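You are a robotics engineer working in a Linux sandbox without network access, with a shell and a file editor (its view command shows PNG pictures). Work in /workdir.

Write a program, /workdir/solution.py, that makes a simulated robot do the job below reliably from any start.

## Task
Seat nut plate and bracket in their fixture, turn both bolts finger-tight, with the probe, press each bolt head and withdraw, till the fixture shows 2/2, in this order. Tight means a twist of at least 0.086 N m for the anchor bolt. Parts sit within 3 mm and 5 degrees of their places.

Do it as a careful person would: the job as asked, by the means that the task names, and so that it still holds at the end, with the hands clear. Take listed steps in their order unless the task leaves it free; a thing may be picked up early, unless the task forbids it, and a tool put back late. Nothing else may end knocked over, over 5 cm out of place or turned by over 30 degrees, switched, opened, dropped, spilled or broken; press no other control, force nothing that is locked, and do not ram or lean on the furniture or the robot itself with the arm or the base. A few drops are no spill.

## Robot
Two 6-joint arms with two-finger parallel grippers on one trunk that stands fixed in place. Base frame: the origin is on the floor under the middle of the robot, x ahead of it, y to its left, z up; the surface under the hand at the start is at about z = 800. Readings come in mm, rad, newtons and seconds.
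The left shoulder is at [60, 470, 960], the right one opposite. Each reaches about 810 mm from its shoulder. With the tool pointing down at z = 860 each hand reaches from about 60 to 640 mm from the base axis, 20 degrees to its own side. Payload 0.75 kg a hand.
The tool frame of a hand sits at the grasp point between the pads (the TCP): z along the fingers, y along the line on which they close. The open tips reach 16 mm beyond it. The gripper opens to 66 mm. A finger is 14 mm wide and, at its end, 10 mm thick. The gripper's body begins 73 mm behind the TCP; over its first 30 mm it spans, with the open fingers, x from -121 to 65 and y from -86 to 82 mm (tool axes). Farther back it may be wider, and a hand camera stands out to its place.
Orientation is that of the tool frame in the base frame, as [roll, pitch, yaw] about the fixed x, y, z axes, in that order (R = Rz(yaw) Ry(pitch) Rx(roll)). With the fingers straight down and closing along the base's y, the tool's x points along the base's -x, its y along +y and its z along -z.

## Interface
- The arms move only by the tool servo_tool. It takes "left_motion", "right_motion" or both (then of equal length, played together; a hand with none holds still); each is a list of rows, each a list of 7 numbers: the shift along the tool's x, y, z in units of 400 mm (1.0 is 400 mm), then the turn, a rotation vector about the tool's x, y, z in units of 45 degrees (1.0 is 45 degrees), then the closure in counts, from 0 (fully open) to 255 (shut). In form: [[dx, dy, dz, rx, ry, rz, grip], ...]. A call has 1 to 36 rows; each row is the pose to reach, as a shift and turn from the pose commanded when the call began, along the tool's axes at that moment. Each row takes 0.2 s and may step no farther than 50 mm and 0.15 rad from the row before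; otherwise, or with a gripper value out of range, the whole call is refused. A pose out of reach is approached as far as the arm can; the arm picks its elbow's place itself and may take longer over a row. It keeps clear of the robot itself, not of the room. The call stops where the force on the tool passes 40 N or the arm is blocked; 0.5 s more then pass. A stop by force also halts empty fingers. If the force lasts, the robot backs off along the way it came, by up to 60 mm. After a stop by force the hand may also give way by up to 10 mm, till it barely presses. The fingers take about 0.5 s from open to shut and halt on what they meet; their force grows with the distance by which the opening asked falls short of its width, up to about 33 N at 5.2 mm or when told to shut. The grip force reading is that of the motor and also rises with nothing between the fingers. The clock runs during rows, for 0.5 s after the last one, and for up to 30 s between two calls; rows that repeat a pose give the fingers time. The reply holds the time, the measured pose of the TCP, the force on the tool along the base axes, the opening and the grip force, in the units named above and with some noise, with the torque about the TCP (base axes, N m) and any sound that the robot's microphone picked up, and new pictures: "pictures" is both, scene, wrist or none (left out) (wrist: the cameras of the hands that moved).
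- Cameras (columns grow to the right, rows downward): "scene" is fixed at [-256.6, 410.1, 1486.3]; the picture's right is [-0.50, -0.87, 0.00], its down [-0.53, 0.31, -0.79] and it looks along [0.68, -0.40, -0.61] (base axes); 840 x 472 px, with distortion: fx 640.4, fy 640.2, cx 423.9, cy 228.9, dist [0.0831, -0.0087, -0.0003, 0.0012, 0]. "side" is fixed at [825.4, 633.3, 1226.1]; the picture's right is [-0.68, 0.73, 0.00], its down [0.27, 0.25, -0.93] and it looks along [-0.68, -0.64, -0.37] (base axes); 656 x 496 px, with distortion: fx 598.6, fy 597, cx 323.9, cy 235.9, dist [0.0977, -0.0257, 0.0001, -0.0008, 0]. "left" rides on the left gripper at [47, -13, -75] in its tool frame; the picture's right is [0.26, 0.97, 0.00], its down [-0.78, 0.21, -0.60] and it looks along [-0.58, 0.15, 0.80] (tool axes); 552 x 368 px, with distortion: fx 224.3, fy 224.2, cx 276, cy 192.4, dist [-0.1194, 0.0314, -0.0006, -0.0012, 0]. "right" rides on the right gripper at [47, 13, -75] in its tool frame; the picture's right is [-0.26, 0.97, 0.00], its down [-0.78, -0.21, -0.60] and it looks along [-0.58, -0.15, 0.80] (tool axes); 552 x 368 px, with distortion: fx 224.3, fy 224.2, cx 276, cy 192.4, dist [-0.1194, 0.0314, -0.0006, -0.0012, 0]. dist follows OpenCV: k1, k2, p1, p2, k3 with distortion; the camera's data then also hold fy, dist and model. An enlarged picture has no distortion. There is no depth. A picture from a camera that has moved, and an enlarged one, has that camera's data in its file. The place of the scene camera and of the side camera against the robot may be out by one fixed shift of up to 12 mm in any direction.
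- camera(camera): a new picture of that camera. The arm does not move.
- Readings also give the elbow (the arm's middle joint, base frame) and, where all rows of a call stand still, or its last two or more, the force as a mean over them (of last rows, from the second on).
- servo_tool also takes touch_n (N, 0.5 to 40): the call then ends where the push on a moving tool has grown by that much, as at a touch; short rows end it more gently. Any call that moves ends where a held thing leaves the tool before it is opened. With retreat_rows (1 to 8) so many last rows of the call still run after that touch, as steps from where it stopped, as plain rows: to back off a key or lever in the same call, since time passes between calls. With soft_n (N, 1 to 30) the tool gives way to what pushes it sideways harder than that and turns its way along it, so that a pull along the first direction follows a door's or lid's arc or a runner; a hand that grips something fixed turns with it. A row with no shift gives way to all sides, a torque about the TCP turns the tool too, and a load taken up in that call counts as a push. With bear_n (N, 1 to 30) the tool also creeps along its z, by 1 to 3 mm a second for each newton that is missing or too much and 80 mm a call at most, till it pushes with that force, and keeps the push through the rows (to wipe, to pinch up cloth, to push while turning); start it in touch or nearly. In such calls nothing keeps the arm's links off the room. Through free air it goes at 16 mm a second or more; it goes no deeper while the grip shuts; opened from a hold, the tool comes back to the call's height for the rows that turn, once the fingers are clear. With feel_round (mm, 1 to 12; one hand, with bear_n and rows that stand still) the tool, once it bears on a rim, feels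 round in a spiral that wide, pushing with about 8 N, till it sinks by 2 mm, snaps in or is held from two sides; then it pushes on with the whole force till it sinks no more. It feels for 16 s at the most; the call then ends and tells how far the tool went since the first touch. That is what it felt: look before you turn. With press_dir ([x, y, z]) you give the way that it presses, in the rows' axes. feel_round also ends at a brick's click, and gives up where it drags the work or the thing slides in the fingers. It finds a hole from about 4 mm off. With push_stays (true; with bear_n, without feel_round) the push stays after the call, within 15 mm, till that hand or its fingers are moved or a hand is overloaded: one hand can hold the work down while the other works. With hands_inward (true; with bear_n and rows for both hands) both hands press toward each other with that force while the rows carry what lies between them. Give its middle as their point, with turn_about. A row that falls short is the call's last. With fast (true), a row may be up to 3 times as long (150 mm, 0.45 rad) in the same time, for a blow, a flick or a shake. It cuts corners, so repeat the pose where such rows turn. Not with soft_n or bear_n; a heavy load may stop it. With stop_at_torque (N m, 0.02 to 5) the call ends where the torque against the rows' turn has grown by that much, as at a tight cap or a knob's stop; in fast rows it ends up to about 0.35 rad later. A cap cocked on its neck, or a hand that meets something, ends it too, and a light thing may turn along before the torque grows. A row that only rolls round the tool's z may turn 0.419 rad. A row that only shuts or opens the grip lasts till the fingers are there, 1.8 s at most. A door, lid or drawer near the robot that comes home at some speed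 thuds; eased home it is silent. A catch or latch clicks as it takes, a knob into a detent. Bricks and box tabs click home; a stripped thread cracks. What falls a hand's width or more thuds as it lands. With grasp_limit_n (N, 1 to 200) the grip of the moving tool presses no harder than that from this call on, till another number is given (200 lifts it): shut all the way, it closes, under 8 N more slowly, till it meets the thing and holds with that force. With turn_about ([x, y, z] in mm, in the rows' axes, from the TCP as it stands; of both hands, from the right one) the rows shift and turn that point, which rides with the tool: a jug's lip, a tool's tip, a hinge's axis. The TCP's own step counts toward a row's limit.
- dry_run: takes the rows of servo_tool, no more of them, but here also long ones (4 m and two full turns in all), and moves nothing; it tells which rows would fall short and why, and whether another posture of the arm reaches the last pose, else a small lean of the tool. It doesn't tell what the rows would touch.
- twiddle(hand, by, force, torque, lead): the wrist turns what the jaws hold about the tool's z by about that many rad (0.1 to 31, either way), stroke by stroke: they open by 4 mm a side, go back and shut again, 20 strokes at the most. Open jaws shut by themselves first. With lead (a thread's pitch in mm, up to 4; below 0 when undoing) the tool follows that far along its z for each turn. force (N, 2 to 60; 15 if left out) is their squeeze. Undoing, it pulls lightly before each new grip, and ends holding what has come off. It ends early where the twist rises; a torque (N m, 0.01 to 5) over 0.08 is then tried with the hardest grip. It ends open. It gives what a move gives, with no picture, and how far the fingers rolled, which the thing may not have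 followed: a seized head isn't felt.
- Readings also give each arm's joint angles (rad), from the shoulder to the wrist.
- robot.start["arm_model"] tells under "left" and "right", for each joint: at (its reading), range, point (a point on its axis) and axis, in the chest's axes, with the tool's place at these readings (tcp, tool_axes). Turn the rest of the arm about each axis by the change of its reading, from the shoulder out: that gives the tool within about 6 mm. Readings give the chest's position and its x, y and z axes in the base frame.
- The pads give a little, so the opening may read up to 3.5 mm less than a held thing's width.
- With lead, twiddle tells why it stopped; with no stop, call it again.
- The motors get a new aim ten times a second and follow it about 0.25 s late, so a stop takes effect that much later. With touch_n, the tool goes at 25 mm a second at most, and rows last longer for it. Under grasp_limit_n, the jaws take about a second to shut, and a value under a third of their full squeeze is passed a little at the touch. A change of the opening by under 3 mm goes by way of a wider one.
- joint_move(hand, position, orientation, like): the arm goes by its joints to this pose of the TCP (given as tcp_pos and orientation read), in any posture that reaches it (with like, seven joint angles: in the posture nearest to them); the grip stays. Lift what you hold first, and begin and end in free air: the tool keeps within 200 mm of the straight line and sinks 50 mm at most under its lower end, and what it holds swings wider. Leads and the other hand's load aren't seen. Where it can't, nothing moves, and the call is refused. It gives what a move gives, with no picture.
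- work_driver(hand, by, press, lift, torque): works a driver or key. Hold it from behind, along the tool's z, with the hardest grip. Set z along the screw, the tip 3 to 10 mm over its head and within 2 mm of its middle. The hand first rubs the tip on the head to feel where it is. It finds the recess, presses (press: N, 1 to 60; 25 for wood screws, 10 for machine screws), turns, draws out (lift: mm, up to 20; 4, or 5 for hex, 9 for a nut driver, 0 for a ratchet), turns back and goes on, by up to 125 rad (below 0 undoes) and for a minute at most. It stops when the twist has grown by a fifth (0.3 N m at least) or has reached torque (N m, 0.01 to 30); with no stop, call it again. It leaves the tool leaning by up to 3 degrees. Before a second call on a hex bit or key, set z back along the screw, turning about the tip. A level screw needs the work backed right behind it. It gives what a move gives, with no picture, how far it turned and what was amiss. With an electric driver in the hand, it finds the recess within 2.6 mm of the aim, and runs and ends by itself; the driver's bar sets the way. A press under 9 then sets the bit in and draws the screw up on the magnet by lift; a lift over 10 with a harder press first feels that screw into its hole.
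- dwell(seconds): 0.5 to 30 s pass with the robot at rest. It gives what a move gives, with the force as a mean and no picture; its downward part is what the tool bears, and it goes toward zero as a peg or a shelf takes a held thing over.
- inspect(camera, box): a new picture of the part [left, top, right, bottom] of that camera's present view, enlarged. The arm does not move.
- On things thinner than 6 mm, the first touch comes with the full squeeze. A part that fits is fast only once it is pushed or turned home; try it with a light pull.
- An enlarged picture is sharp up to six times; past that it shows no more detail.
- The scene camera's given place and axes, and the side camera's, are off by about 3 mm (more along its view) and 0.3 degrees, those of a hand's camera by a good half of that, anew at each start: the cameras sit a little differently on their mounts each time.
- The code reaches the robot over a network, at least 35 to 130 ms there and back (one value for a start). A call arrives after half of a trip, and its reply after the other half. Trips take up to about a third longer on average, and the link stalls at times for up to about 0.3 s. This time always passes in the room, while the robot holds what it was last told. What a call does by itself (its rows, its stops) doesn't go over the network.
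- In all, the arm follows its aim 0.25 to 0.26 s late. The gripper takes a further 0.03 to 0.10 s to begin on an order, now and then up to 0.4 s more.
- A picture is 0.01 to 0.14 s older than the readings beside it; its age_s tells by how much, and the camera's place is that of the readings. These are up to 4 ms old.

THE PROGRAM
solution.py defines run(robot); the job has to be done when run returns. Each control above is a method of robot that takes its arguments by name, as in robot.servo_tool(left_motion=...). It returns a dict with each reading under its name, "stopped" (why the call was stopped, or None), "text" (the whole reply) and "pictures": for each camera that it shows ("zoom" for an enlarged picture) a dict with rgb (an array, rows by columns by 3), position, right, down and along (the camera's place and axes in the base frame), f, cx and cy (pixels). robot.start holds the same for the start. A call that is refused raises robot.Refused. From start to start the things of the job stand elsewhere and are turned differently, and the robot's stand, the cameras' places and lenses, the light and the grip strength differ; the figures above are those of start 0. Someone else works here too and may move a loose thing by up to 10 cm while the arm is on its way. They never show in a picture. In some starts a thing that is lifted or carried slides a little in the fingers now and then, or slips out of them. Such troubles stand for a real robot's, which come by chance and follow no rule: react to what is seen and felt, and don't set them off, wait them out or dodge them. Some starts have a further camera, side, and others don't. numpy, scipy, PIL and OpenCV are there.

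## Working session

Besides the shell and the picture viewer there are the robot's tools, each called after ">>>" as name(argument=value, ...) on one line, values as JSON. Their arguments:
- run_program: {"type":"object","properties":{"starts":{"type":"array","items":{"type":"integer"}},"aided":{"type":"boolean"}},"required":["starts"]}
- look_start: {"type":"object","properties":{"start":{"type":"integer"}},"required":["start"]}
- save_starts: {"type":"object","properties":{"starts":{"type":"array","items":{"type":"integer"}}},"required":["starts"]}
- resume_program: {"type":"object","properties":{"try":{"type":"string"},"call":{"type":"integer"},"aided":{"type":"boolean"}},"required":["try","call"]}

Start 0 reads:
t: 0.0
left_tcp_pos: [303.2, 288.4, 1174.9]
left_orientation: [3.138, -0.007, 3.141]
left_force: [0.3, -0.5, 0.7]
left_moment: [0.04, 0.05, 0.04]
left_finger_gap: 66.0
left_grasp_force: 0.0
left_joint angles: [0.641, -0.112, 0.0, 1.307, 0.002, 1.955, 0.641]
left_elbow: [82.0, 450.2, 1265.1]
right_tcp_pos: [290.0, 2.6, 1046.7]
right_orientation: [-3.128, -0.007, -3.14]
right_force: [0.8, 0.3, 0.8]
right_moment: [-0.04, -0.05, -0.04]
right_finger_gap: 65.8
right_grasp_force: 0.0
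right_joint angles: [1.117, 0.759, 0.0, 0.436, 0.002, 1.962, 1.117]
right_elbow: [168.8, -246.2, 1138.4]
chest position: [0.1, 0.0, 960.0]
chest axes: [[1.0, -0.0002, 0.0], [0.0002, 1.0, 0.0], [0.0, 0.0, 1.0]]
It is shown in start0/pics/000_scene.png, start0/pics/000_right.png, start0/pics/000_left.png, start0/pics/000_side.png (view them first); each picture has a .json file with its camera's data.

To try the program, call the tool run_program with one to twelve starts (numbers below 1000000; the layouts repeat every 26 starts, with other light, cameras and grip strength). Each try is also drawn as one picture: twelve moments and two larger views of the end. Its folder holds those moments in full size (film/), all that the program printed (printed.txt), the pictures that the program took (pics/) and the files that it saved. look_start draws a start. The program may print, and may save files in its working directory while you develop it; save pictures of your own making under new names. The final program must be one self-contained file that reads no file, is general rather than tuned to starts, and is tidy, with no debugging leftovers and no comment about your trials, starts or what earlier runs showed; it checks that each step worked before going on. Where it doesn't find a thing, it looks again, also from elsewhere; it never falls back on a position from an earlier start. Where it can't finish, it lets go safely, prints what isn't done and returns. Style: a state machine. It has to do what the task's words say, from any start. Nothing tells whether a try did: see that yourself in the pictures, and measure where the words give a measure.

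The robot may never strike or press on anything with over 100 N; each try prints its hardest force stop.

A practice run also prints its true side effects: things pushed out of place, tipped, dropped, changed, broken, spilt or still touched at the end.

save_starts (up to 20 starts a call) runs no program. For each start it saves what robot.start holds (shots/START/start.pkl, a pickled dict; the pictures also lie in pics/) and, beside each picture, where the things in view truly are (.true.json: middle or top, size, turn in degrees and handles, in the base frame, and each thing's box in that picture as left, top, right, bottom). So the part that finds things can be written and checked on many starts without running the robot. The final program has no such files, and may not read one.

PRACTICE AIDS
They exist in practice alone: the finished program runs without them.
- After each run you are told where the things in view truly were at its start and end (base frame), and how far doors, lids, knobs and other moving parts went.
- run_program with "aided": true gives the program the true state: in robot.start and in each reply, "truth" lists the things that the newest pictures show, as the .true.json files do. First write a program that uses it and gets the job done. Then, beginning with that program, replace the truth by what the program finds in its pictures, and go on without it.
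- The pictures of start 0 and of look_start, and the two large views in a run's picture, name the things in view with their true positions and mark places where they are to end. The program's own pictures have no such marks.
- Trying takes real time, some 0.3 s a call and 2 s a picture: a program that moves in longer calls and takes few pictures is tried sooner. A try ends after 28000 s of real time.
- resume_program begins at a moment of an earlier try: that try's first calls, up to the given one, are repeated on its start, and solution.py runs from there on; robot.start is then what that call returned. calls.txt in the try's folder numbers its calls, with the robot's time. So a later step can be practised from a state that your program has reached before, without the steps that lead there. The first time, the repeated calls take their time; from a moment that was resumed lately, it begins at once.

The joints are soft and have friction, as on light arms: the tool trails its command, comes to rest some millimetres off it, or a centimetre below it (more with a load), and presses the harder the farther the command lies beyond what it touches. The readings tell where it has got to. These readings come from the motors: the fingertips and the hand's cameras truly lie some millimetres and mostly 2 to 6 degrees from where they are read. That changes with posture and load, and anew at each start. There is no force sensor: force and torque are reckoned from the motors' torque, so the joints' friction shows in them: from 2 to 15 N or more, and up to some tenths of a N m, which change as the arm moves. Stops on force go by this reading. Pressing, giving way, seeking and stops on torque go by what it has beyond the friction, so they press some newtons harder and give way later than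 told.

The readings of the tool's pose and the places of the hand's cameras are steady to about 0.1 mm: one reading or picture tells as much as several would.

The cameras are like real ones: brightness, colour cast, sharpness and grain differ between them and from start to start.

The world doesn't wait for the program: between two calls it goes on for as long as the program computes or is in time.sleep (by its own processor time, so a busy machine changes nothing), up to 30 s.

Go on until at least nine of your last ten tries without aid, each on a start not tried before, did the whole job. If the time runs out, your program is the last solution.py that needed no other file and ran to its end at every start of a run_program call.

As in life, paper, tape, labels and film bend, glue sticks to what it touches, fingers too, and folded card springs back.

```bash
cd /workdir; ls -laR . | head -100; nproc; free -g; python3 -V; pip list 2>/dev/null
```

```text
.:
total 16
drwxr-xr-x  4 agent agent 4096 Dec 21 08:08 .
drwxr-xr-x 22 root  root  4096 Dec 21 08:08 ..
drwxr-xr-x  2 agent agent 4096 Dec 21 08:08 pics
drwxr-xr-x  3 agent agent 4096 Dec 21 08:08 start0

./pics:
total 8
drwxr-xr-x 2 agent agent 4096 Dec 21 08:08 .
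drwxr-xr-x 4 agent agent 4096 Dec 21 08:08 ..

./start0:
total 12
drwxr-xr-x 3 agent agent 4096 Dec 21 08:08 .
drwxr-xr-x 4 agent agent 4096 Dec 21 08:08 ..
drwxr-xr-x 2 agent agent 4096 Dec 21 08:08 pics

./start0/pics:
total 1636
drwxr-xr-x 2 agent agent   4096 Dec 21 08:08 .
drwxr-xr-x 3 agent agent   4096 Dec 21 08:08 ..
-rw-r--r-- 1 agent agent    275 Jan  1  1970 000_left.json
-rw-r--r-- 1 agent agent 278490 Jan  1  1970 000_left.png
-rw-r--r-- 1 agent agent    276 Jan  1  1970 000_right.json
-rw-r--r-- 1 agent agent 294814 Jan  1  1970 000_right.png
-rw-r--r-- 1 agent agent    277 Jan  1  1970 000_scene.json
-rw-r--r-- 1 agent agent 585970 Jan  1  1970 000_scene.png
-rw-r--r-- 1 agent agent    275 Jan  1  1970 000_side.json
-rw-r--r-- 1 agent agent 486877 Jan  1  1970 000_side.png
2
               total        used        free      shared  buff/cache   available
Mem:               3           0           3           0           0           3
Swap:              0           0           0
Python 3.13.15
```

View /workdir/start0/pics/000_scene.png

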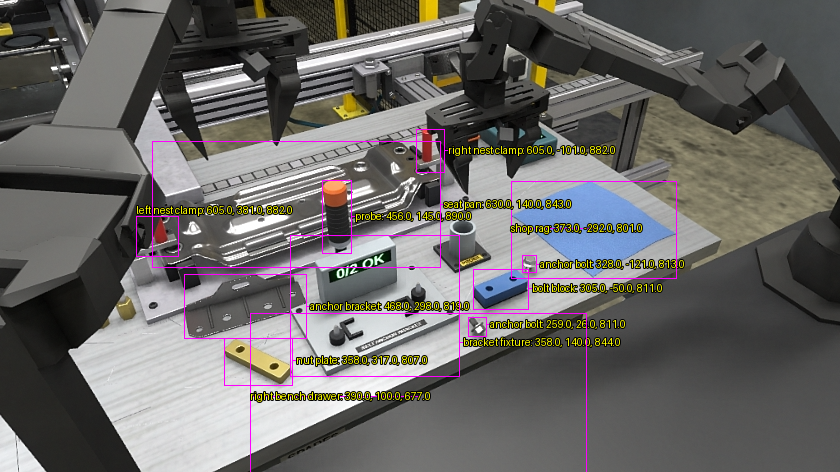

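View /workdir/start0/pics/000_right.png

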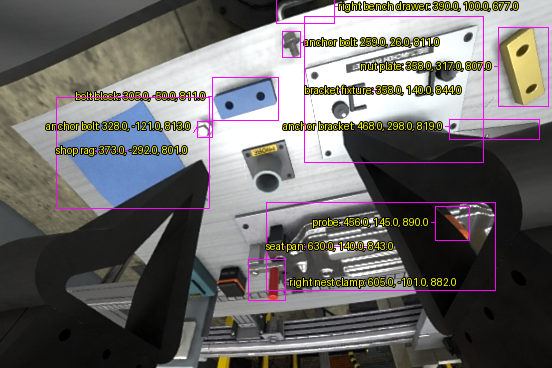

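View /workdir/start0/pics/000_left.png

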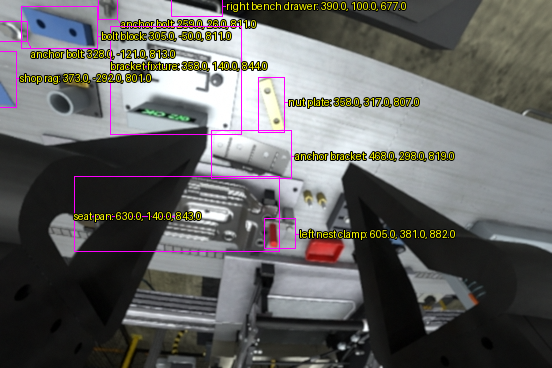

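View /workdir/start0/pics/000_side.png

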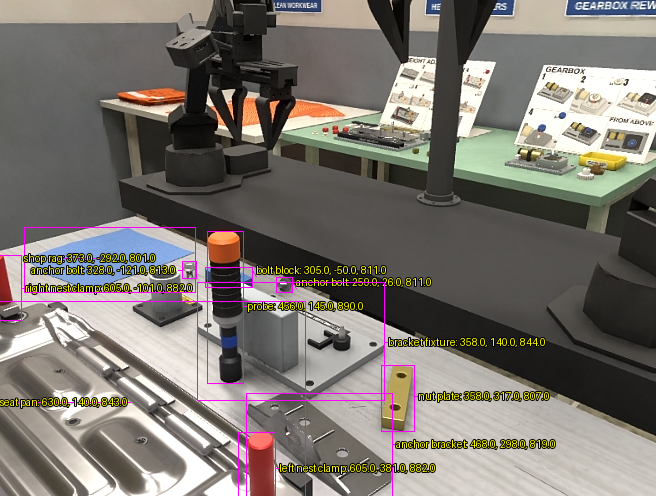

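>>> save_starts(starts=[0,1,2,3,4,5,6,7,8,9,10,11,12,13,14,15,16,17,18,19])

```text
shots/0: start.pkl, pics/000_scene.true.json, pics/000_right.true.json, pics/000_left.true.json, pics/000_side.true.json
shots/1: start.pkl, pics/000_scene.true.json, pics/000_right.true.json, pics/000_left.true.json, pics/000_side.true.json
shots/2: start.pkl, pics/000_scene.true.json, pics/000_right.true.json, pics/000_left.true.json, pics/000_side.true.json
shots/3: start.pkl, pics/000_scene.true.json, pics/000_right.true.json, pics/000_left.true.json, pics/000_side.true.json
shots/4: start.pkl, pics/000_scene.true.json, pics/000_right.true.json, pics/000_left.true.json, pics/000_side.true.json
shots/5: start.pkl, pics/000_scene.true.json, pics/000_right.true.json, pics/000_left.true.json, pics/000_side.true.json
shots/6: start.pkl, pics/000_scene.true.json, pics/000_right.true.json, pics/000_left.true.json, pics/000_side.true.json
shots/7: start.pkl, pics/000_scene.true.json, pics/000_right.true.json, pics/000_left.true.json, pics/000_side.true.json
shots/8: start.pkl, pics/000_scene.true.json, pics/000_right.true.json, pics/000_left.true.json, pics/000_side.true.json
shots/9: start.pkl, pics/000_scene.true.json, pics/000_right.true.json, pics/000_left.true.json, pics/000_side.true.json
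shots/10: start.pkl, pics/000_scene.true.json, pics/000_right.true.json, pics/000_left.true.json, pics/000_side.true.json
shots/11: start.pkl, pics/000_scene.true.json, pics/000_right.true.json, pics/000_left.true.json, pics/000_side.true.json
shots/12: start.pkl, pics/000_scene.true.json, pics/000_right.true.json, pics/000_left.true.json, pics/000_side.true.json
shots/13: start.pkl, pics/000_scene.true.json, pics/000_right.true.json, pics/000_left.true.json, pics/000_side.true.json
shots/14: start.pkl, pics/000_scene.true.json, pics/000_right.true.json, pics/000_left.true.json, pics/000_side.true.json
shots/15: start.pkl, pics/000_scene.true.json, pics/000_right.true.json, pics/000_left.true.json, pics/000_side.true.json
shots/16: start.pkl, pics/000_scene.true.json, pics/000_right.true.json, pics/000_left.true.json, pics/000_side.true.json
shots/17: start.pkl, pics/000_scene.true.json, pics/000_right.true.json, pics/000_left.true.json, pics/000_side.true.json
shots/18: start.pkl, pics/000_scene.true.json, pics/000_right.true.json, pics/000_left.true.json, pics/000_side.true.json
shots/19: start.pkl, pics/000_scene.true.json, pics/000_right.true.json, pics/000_left.true.json, pics/000_side.true.json
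```

```bash
cd /workdir; cat start0/pics/*.json; ls -R shots | head -40; python3 -c "
import numpy, scipy, cv2, PIL; print(numpy.__version__, scipy.__version__, cv2.__version__, PIL.__version__)
try:
    import matplotlib; print(matplotlib.__version__)
except Exception as e: print(e)
"; ls $(python3 -c "import site;print(site.getsitepackages()[0])"); which gcc g++ cc
```

```text
{"position": [256.3, 276.2, 1250.0], "right": [-0.2578, 0.9662, 0.0044], "down": [0.7791, 0.2052, 0.5923], "along": [0.5714, 0.1561, -0.8057], "f": 224.3, "cx": 276.0, "cy": 192.4, "fy": 224.2, "dist": [-0.1194, 0.0314, -0.0006, -0.0012, 0], "model": "radial", "age_s": 0.04}{"position": [243.4, 17.7, 1122.6], "right": [0.2534, 0.9672, -0.0156], "down": [0.7802, -0.1949, 0.5944], "along": [0.5719, -0.1628, -0.804], "f": 224.3, "cx": 276.0, "cy": 192.4, "fy": 224.2, "dist": [-0.1194, 0.0314, -0.0006, -0.0012, 0], "model": "radial", "age_s": 0.021}{"position": [-256.6, 410.1, 1486.3], "right": [-0.5012, -0.8653, 0.0], "down": [-0.5294, 0.3066, -0.7911], "along": [0.6845, -0.3965, -0.6117], "f": 640.4, "cx": 423.9, "cy": 228.9, "fy": 640.2, "dist": [0.0831, -0.0087, -0.0003, 0.0012, 0], "model": "radial", "age_s": 0.046}{"position": [825.4, 633.3, 1226.1], "right": [-0.6833, 0.7301, 0.0], "down": [0.2666, 0.2495, -0.9309], "along": [-0.6797, -0.6361, -0.3652], "f": 598.6, "cx": 323.9, "cy": 235.9, "fy": 597.0, "dist": [0.0977, -0.0257, 0.0001, -0.0008, 0], "model": "radial", "age_s": 0.026}shots:
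0
1
10
11
12
13
14
15
16
17
18
19
2
3
4
5
6
7
8
9

shots/0:
pics
start.pkl

shots/0/pics:
000_left.json
000_left.png
000_left.true.json
000_right.json
000_right.png
000_right.true.json
000_scene.json
000_scene.png
000_scene.true.json
000_side.json
000_side.png
000_side.true.json

2.3.5 1.16.1 4.12.0 12.3.0
No module named 'matplotlib'
OpenGL
PIL
__pycache__
absl
absl_py-2.2.2.dist-info
etils
etils-1.12.0.dist-info
fsspec
fsspec-2024.12.0.dist-info
glfw
glfw-2.10.0.dist-info
importlib_resources
importlib_resources-6.4.4.dist-info
mujoco
mujoco-3.10.0.dist-info
mujoco.libs
numpy
numpy-2.3.5.dist-info
numpy.libs
pillow-12.3.0.dist-info
pillow.libs
pyopengl-3.1.10.dist-info
scipy
scipy-1.16.1.dist-info
scipy.libs
typing_extensions-4.15.0.dist-info
typing_extensions.py
zipp
zipp-3.21.0.dist-infowhich: no gcc in (/usr/local/sbin:/usr/local/bin:/usr/sbin:/usr/bin:/sbin:/bin)
which: no g++ in (/usr/local/sbin:/usr/local/bin:/usr/sbin:/usr/bin:/sbin:/bin)
which: no cc in (/usr/local/sbin:/usr/local/bin:/usr/sbin:/usr/bin:/sbin:/bin)
```

>>> save_starts(starts=[20,21,22,23,24,25,26,27,28,29,30,31,32,33,34,35,36,37,38,39])

```text
shots/20: start.pkl, pics/000_scene.true.json, pics/000_right.true.json, pics/000_left.true.json, pics/000_side.true.json
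shots/21: start.pkl, pics/000_scene.true.json, pics/000_right.true.json, pics/000_left.true.json, pics/000_side.true.json
shots/22: start.pkl, pics/000_scene.true.json, pics/000_right.true.json, pics/000_left.true.json, pics/000_side.true.json
shots/23: start.pkl, pics/000_scene.true.json, pics/000_right.true.json, pics/000_left.true.json, pics/000_side.true.json
shots/24: start.pkl, pics/000_scene.true.json, pics/000_right.true.json, pics/000_left.true.json, pics/000_side.true.json
shots/25: start.pkl, pics/000_scene.true.json, pics/000_right.true.json, pics/000_left.true.json, pics/000_side.true.json
shots/26: start.pkl, pics/000_scene.true.json, pics/000_right.true.json, pics/000_left.true.json, pics/000_side.true.json
shots/27: start.pkl, pics/000_scene.true.json, pics/000_right.true.json, pics/000_left.true.json, pics/000_side.true.json
shots/28: start.pkl, pics/000_scene.true.json, pics/000_right.true.json, pics/000_left.true.json, pics/000_side.true.json
shots/29: start.pkl, pics/000_scene.true.json, pics/000_right.true.json, pics/000_left.true.json, pics/000_side.true.json
shots/30: start.pkl, pics/000_scene.true.json, pics/000_right.true.json, pics/000_left.true.json, pics/000_side.true.json
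shots/31: start.pkl, pics/000_scene.true.json, pics/000_right.true.json, pics/000_left.true.json, pics/000_side.true.json
shots/32: start.pkl, pics/000_scene.true.json, pics/000_right.true.json, pics/000_left.true.json, pics/000_side.true.json
shots/33: start.pkl, pics/000_scene.true.json, pics/000_right.true.json, pics/000_left.true.json, pics/000_side.true.json
shots/34: start.pkl, pics/000_scene.true.json, pics/000_right.true.json, pics/000_left.true.json, pics/000_side.true.json
shots/35: start.pkl, pics/000_scene.true.json, pics/000_right.true.json, pics/000_left.true.json, pics/000_side.true.json
shots/36: start.pkl, pics/000_scene.true.json, pics/000_right.true.json, pics/000_left.true.json, pics/000_side.true.json
shots/37: start.pkl, pics/000_scene.true.json, pics/000_right.true.json, pics/000_left.true.json, pics/000_side.true.json
shots/38: start.pkl, pics/000_scene.true.json, pics/000_right.true.json, pics/000_left.true.json, pics/000_side.true.json
shots/39: start.pkl, pics/000_scene.true.json, pics/000_right.true.json, pics/000_left.true.json, pics/000_side.true.json
```

```bash
cd /workdir; cat shots/0/pics/000_scene.true.json; echo; python3 -c "
import pickle
d=pickle.load(open('shots/0/start.pkl','rb'))
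for k,v in d.items():
    if k=='pictures':
        for c,p in v.items(): print(c,{a:(b if a!='rgb' else b.shape) for a,b in p.items()})
    else: print(k,repr(v))
"
```

```text
{"time_s": 0.0, "things": [{"name": "nut plate", "centre": [358.0, 317.0, 807.0], "size": [100.0, 24.0, 14.0], "yaw": -150.0, "tilt": 0, "foot_top_z": [800.0, 814.0], "box": [224, 338, 292, 385]}, {"name": "anchor bracket", "centre": [468.0, 298.0, 819.0], "size": [170.0, 62.0, 38.0], "yaw": -97.0, "tilt": 0, "foot_top_z": [800.0, 838.0], "box": [184, 274, 306, 338]}, {"name": "anchor bolt", "centre": [328.0, -121.0, 813.0], "size": [22.0, 22.0, 26.0], "yaw": -2.0, "tilt": 0, "foot_top_z": [800.0, 826.0], "box": [522, 255, 536, 272]}, {"name": "anchor bolt", "centre": [259.0, 26.0, 811.0], "size": [22.0, 22.0, 26.0], "yaw": 131.0, "tilt": 112, "foot_top_z": [793.0, 830.0], "box": [468, 317, 486, 336]}, {"name": "probe", "centre": [456.0, 145.0, 890.0], "size": [34.0, 34.0, 180.0], "yaw": -64.0, "tilt": 0, "foot_top_z": [800.0, 980.0], "box": [322, 180, 351, 253]}, {"name": "bracket fixture", "centre": [358.0, 140.0, 844.0], "size": [210.0, 135.0, 88.0], "yaw": -90.0, "tilt": 0, "foot_top_z": [800.0, 888.0], "box": [290, 235, 459, 376]}, {"name": "bolt block", "centre": [305.0, -50.0, 811.0], "size": [80.0, 32.0, 22.0], "yaw": -90.0, "tilt": 0, "foot_top_z": [800.0, 822.0], "box": [473, 269, 528, 309]}, {"name": "right nest clamp", "centre": [605.0, -101.0, 882.0], "handles": [[605.0, -94.0, 904.0]], "moves": "turns", "axis": [0.0, 0.0, 1.0], "pivot": [605.0, -134.0, 862.0], "now": 0.0, "shut_open": [0.0, 100.0], "box": [416, 129, 444, 172]}, {"name": "shop rag", "centre": [373.0, -292.0, 801.0], "corners": [[476.0, -382.0, 801.0], [461.0, -185.0, 801.0], [263.0, -199.0, 801.0], [278.0, -396.0, 801.0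]], "top_z": 802.0, "box": [511, 181, 676, 278]}, {"name": "right bench drawer", "centre": [390.0, 100.0, 677.0], "handles": [[207.0, 100.0, 700.0]], "moves": "slides", "axis": [-1.0, 0.0, 0.0], "now": 0.0, "shut_open": [0.0, 330.0], "box": [250, 313, 586, 475]}, {"name": "left nest clamp", "centre": [605.0, 381.0, 882.0], "handles": [[605.0, 374.0, 904.0]], "moves": "turns", "axis": [0.0, 0.0, -1.0], "pivot": [605.0, 414.0, 862.0], "now": 0.0, "shut_open": [0.0, 100.0], "box": [136, 216, 178, 256]}, {"name": "seat pan", "centre": [630.0, 140.0, 843.0], "size": [486.0, 187.0, 36.0], "yaw": -90.0, "tilt": 0, "foot_top_z": [825.0, 861.0], "box": [152, 141, 440, 267]}]}
stopped None
text 't: 0.0\nleft_tcp_pos: [303.2, 288.4, 1174.9]\nleft_orientation: [3.138, -0.007, 3.141]\nleft_force: [0.3, -0.5, 0.7]\nleft_moment: [0.04, 0.05, 0.04]\nleft_finger_gap: 66.0\nleft_grasp_force: 0.0\nleft_joint angles: [0.641, -0.112, 0.0, 1.307, 0.002, 1.955, 0.641]\nleft_elbow: [82.0, 450.2, 1265.1]\nright_tcp_pos: [290.0, 2.6, 1046.7]\nright_orientation: [-3.128, -0.007, -3.14]\nright_force: [0.8, 0.3, 0.8]\nright_moment: [-0.04, -0.05, -0.04]\nright_finger_gap: 65.8\nright_grasp_force: 0.0\nright_joint angles: [1.117, 0.759, 0.0, 0.436, 0.002, 1.962, 1.117]\nright_elbow: [168.8, -246.2, 1138.4]\nchest position: [0.1, 0.0, 960.0]\nchest axes: [[1.0, -0.0002, 0.0], [0.0002, 1.0, 0.0], [0.0, 0.0, 1.0]]'
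t 0.0
left_tcp_pos [303.2, 288.4, 1174.9]
left_orientation [3.138, -0.007, 3.141]
left_force [0.3, -0.5, 0.7]
left_moment [0.04, 0.05, 0.04]
left_finger_gap 66.0
left_grasp_force 0.0
left_joint angles [0.641, -0.112, 0.0, 1.307, 0.002, 1.955, 0.641]
left_elbow [82.0, 450.2, 1265.1]
right_tcp_pos [290.0, 2.6, 1046.7]
right_orientation [-3.128, -0.007, -3.14]
right_force [0.8, 0.3, 0.8]
right_moment [-0.04, -0.05, -0.04]
right_finger_gap 65.8
right_grasp_force 0.0
right_joint angles [1.117, 0.759, 0.0, 0.436, 0.002, 1.962, 1.117]
right_elbow [168.8, -246.2, 1138.4]
chest position [0.1, 0.0, 960.0]
chest axes [[1.0, -0.0002, 0.0], [0.0002, 1.0, 0.0], [0.0, 0.0, 1.0]]
scene {'position': array([-256.6,  410.1, 1486.3]), 'right': array([-0.5012, -0.8653,  0.    ]), 'down': array([-0.5294,  0.3066, -0.7911]), 'along': array([ 0.6845, -0.3965, -0.6117]), 'f': 640.4, 'cx': 423.9, 'cy': 228.9, 'fy': 640.2, 'dist': array([ 0.0831, -0.0087, -0.0003,  0.0012,  0.    ]), 'model': 'radial', 'age_s': 0.046, 'rgb': (472, 840, 3)}
right {'position': array([ 243.4,   17.7, 1122.6]), 'right': array([ 0.2534,  0.9672, -0.0156]), 'down': array([ 0.7802, -0.1949,  0.5944]), 'along': array([ 0.5719, -0.1628, -0.804 ]), 'f': 224.3, 'cx': 276.0, 'cy': 192.4, 'fy': 224.2, 'dist': array([-0.1194,  0.0314, -0.0006, -0.0012,  0.    ]), 'model': 'radial', 'age_s': 0.021, 'rgb': (368, 552, 3)}
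left {'position': array([ 256.3,  276.2, 1250. ]), 'right': array([-0.2578,  0.9662,  0.0044]), 'down': array([0.7791, 0.2052, 0.5923]), 'along': array([ 0.5714,  0.1561, -0.8057]), 'f': 224.3, 'cx': 276.0, 'cy': 192.4, 'fy': 224.2, 'dist': array([-0.1194,  0.0314, -0.0006, -0.0012,  0.    ]), 'model': 'radial', 'age_s': 0.04, 'rgb': (368, 552, 3)}
side {'position': array([ 825.4,  633.3, 1226.1]), 'right': array([-0.6833,  0.7301,  0.    ]), 'down': array([ 0.2666,  0.2495, -0.9309]), 'along': array([-0.6797, -0.6361, -0.3652]), 'f': 598.6, 'cx': 323.9, 'cy': 235.9, 'fy': 597.0, 'dist': array([ 0.0977, -0.0257,  0.0001, -0.0008,  0.    ]), 'model': 'radial', 'age_s': 0.026, 'rgb': (496, 656, 3)}
arm_model {'left': {'at': [0.64001, -0.11083, 0.0, 1.30638, 0.00192, 1.95459, 0.64054], 'range': [[-3.05433, 3.05433], [-1.81514, 1.22173], [0.0, 0.0], [0.03491, 3.10669], [-3.05433, 3.05433], [-1.8326, 2.19911], [-3.05433, 3.05433]], 'point': [[60.0, 470.0, -48.0], [60.0, 470.0, 0.0], [60.0, 470.0, 0.0], [80.8, 454.5, 304.7], [230.1, 343.4, 378.1], [304.7, 287.8, 414.7], [303.9, 288.2, 310.0]], 'axis': [[0.0, 0.0, -1.0], [0.5972, 0.8021, 0.0], [0.0, 0.0, 0.0], [0.5972, 0.8021, 0.0], [-0.7463, 0.5556, -0.3666], [0.5978, 0.8017, -0.0018], [0.0078, -0.0036, 1.0]], 'slides': [False, False, False, False, False, False, False], 'tcp': [303.2, 288.5, 215.0], 'tool_axes': [[-1.0, -0.0007, 0.007], [-0.0006, 1.0, 0.0036], [-0.007, 0.0036, -1.0]]}, 'right': {'at': [1.11788, 0.75957, 0.0, 0.43598, 0.00105, 1.9621, 1.11631], 'range': [[-3.05433, 3.05433], [-1.81514, 1.22173], [0.0, 0.0], [0.03491, 3.10669], [-3.05433, 3.05433], [-1.8326, 2.19911], [-3.05433, 3.05433]], 'point': [[60.0, -470.0, -48.1], [60.0, -470.0, 0.0], [60.0, -470.0, 0.0], [169.3, -245.4, 176.5], [250.7, -78.1, 249.8], [291.4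, 5.6, 286.4], [290.6, 4.1, 181.7]], 'axis': [[0.0, 0.0, 1.0], [-0.8992, 0.4376, 0.0], [0.0, 0.0, 0.0], [-0.8992, 0.4376, 0.0], [0.4072, 0.8366, 0.3664], [-0.8993, 0.4372, 0.001], [-0.0079, -0.0141, -0.9999]], 'slides': [False, False, False, False, False, False, False], 'tcp': [289.9, 2.8, 86.7], 'tool_axes': [[-1.0, -0.0011, 0.0072], [-0.0012, 0.9999, -0.0141], [-0.0071, -0.0141, -0.9999]]}}
```

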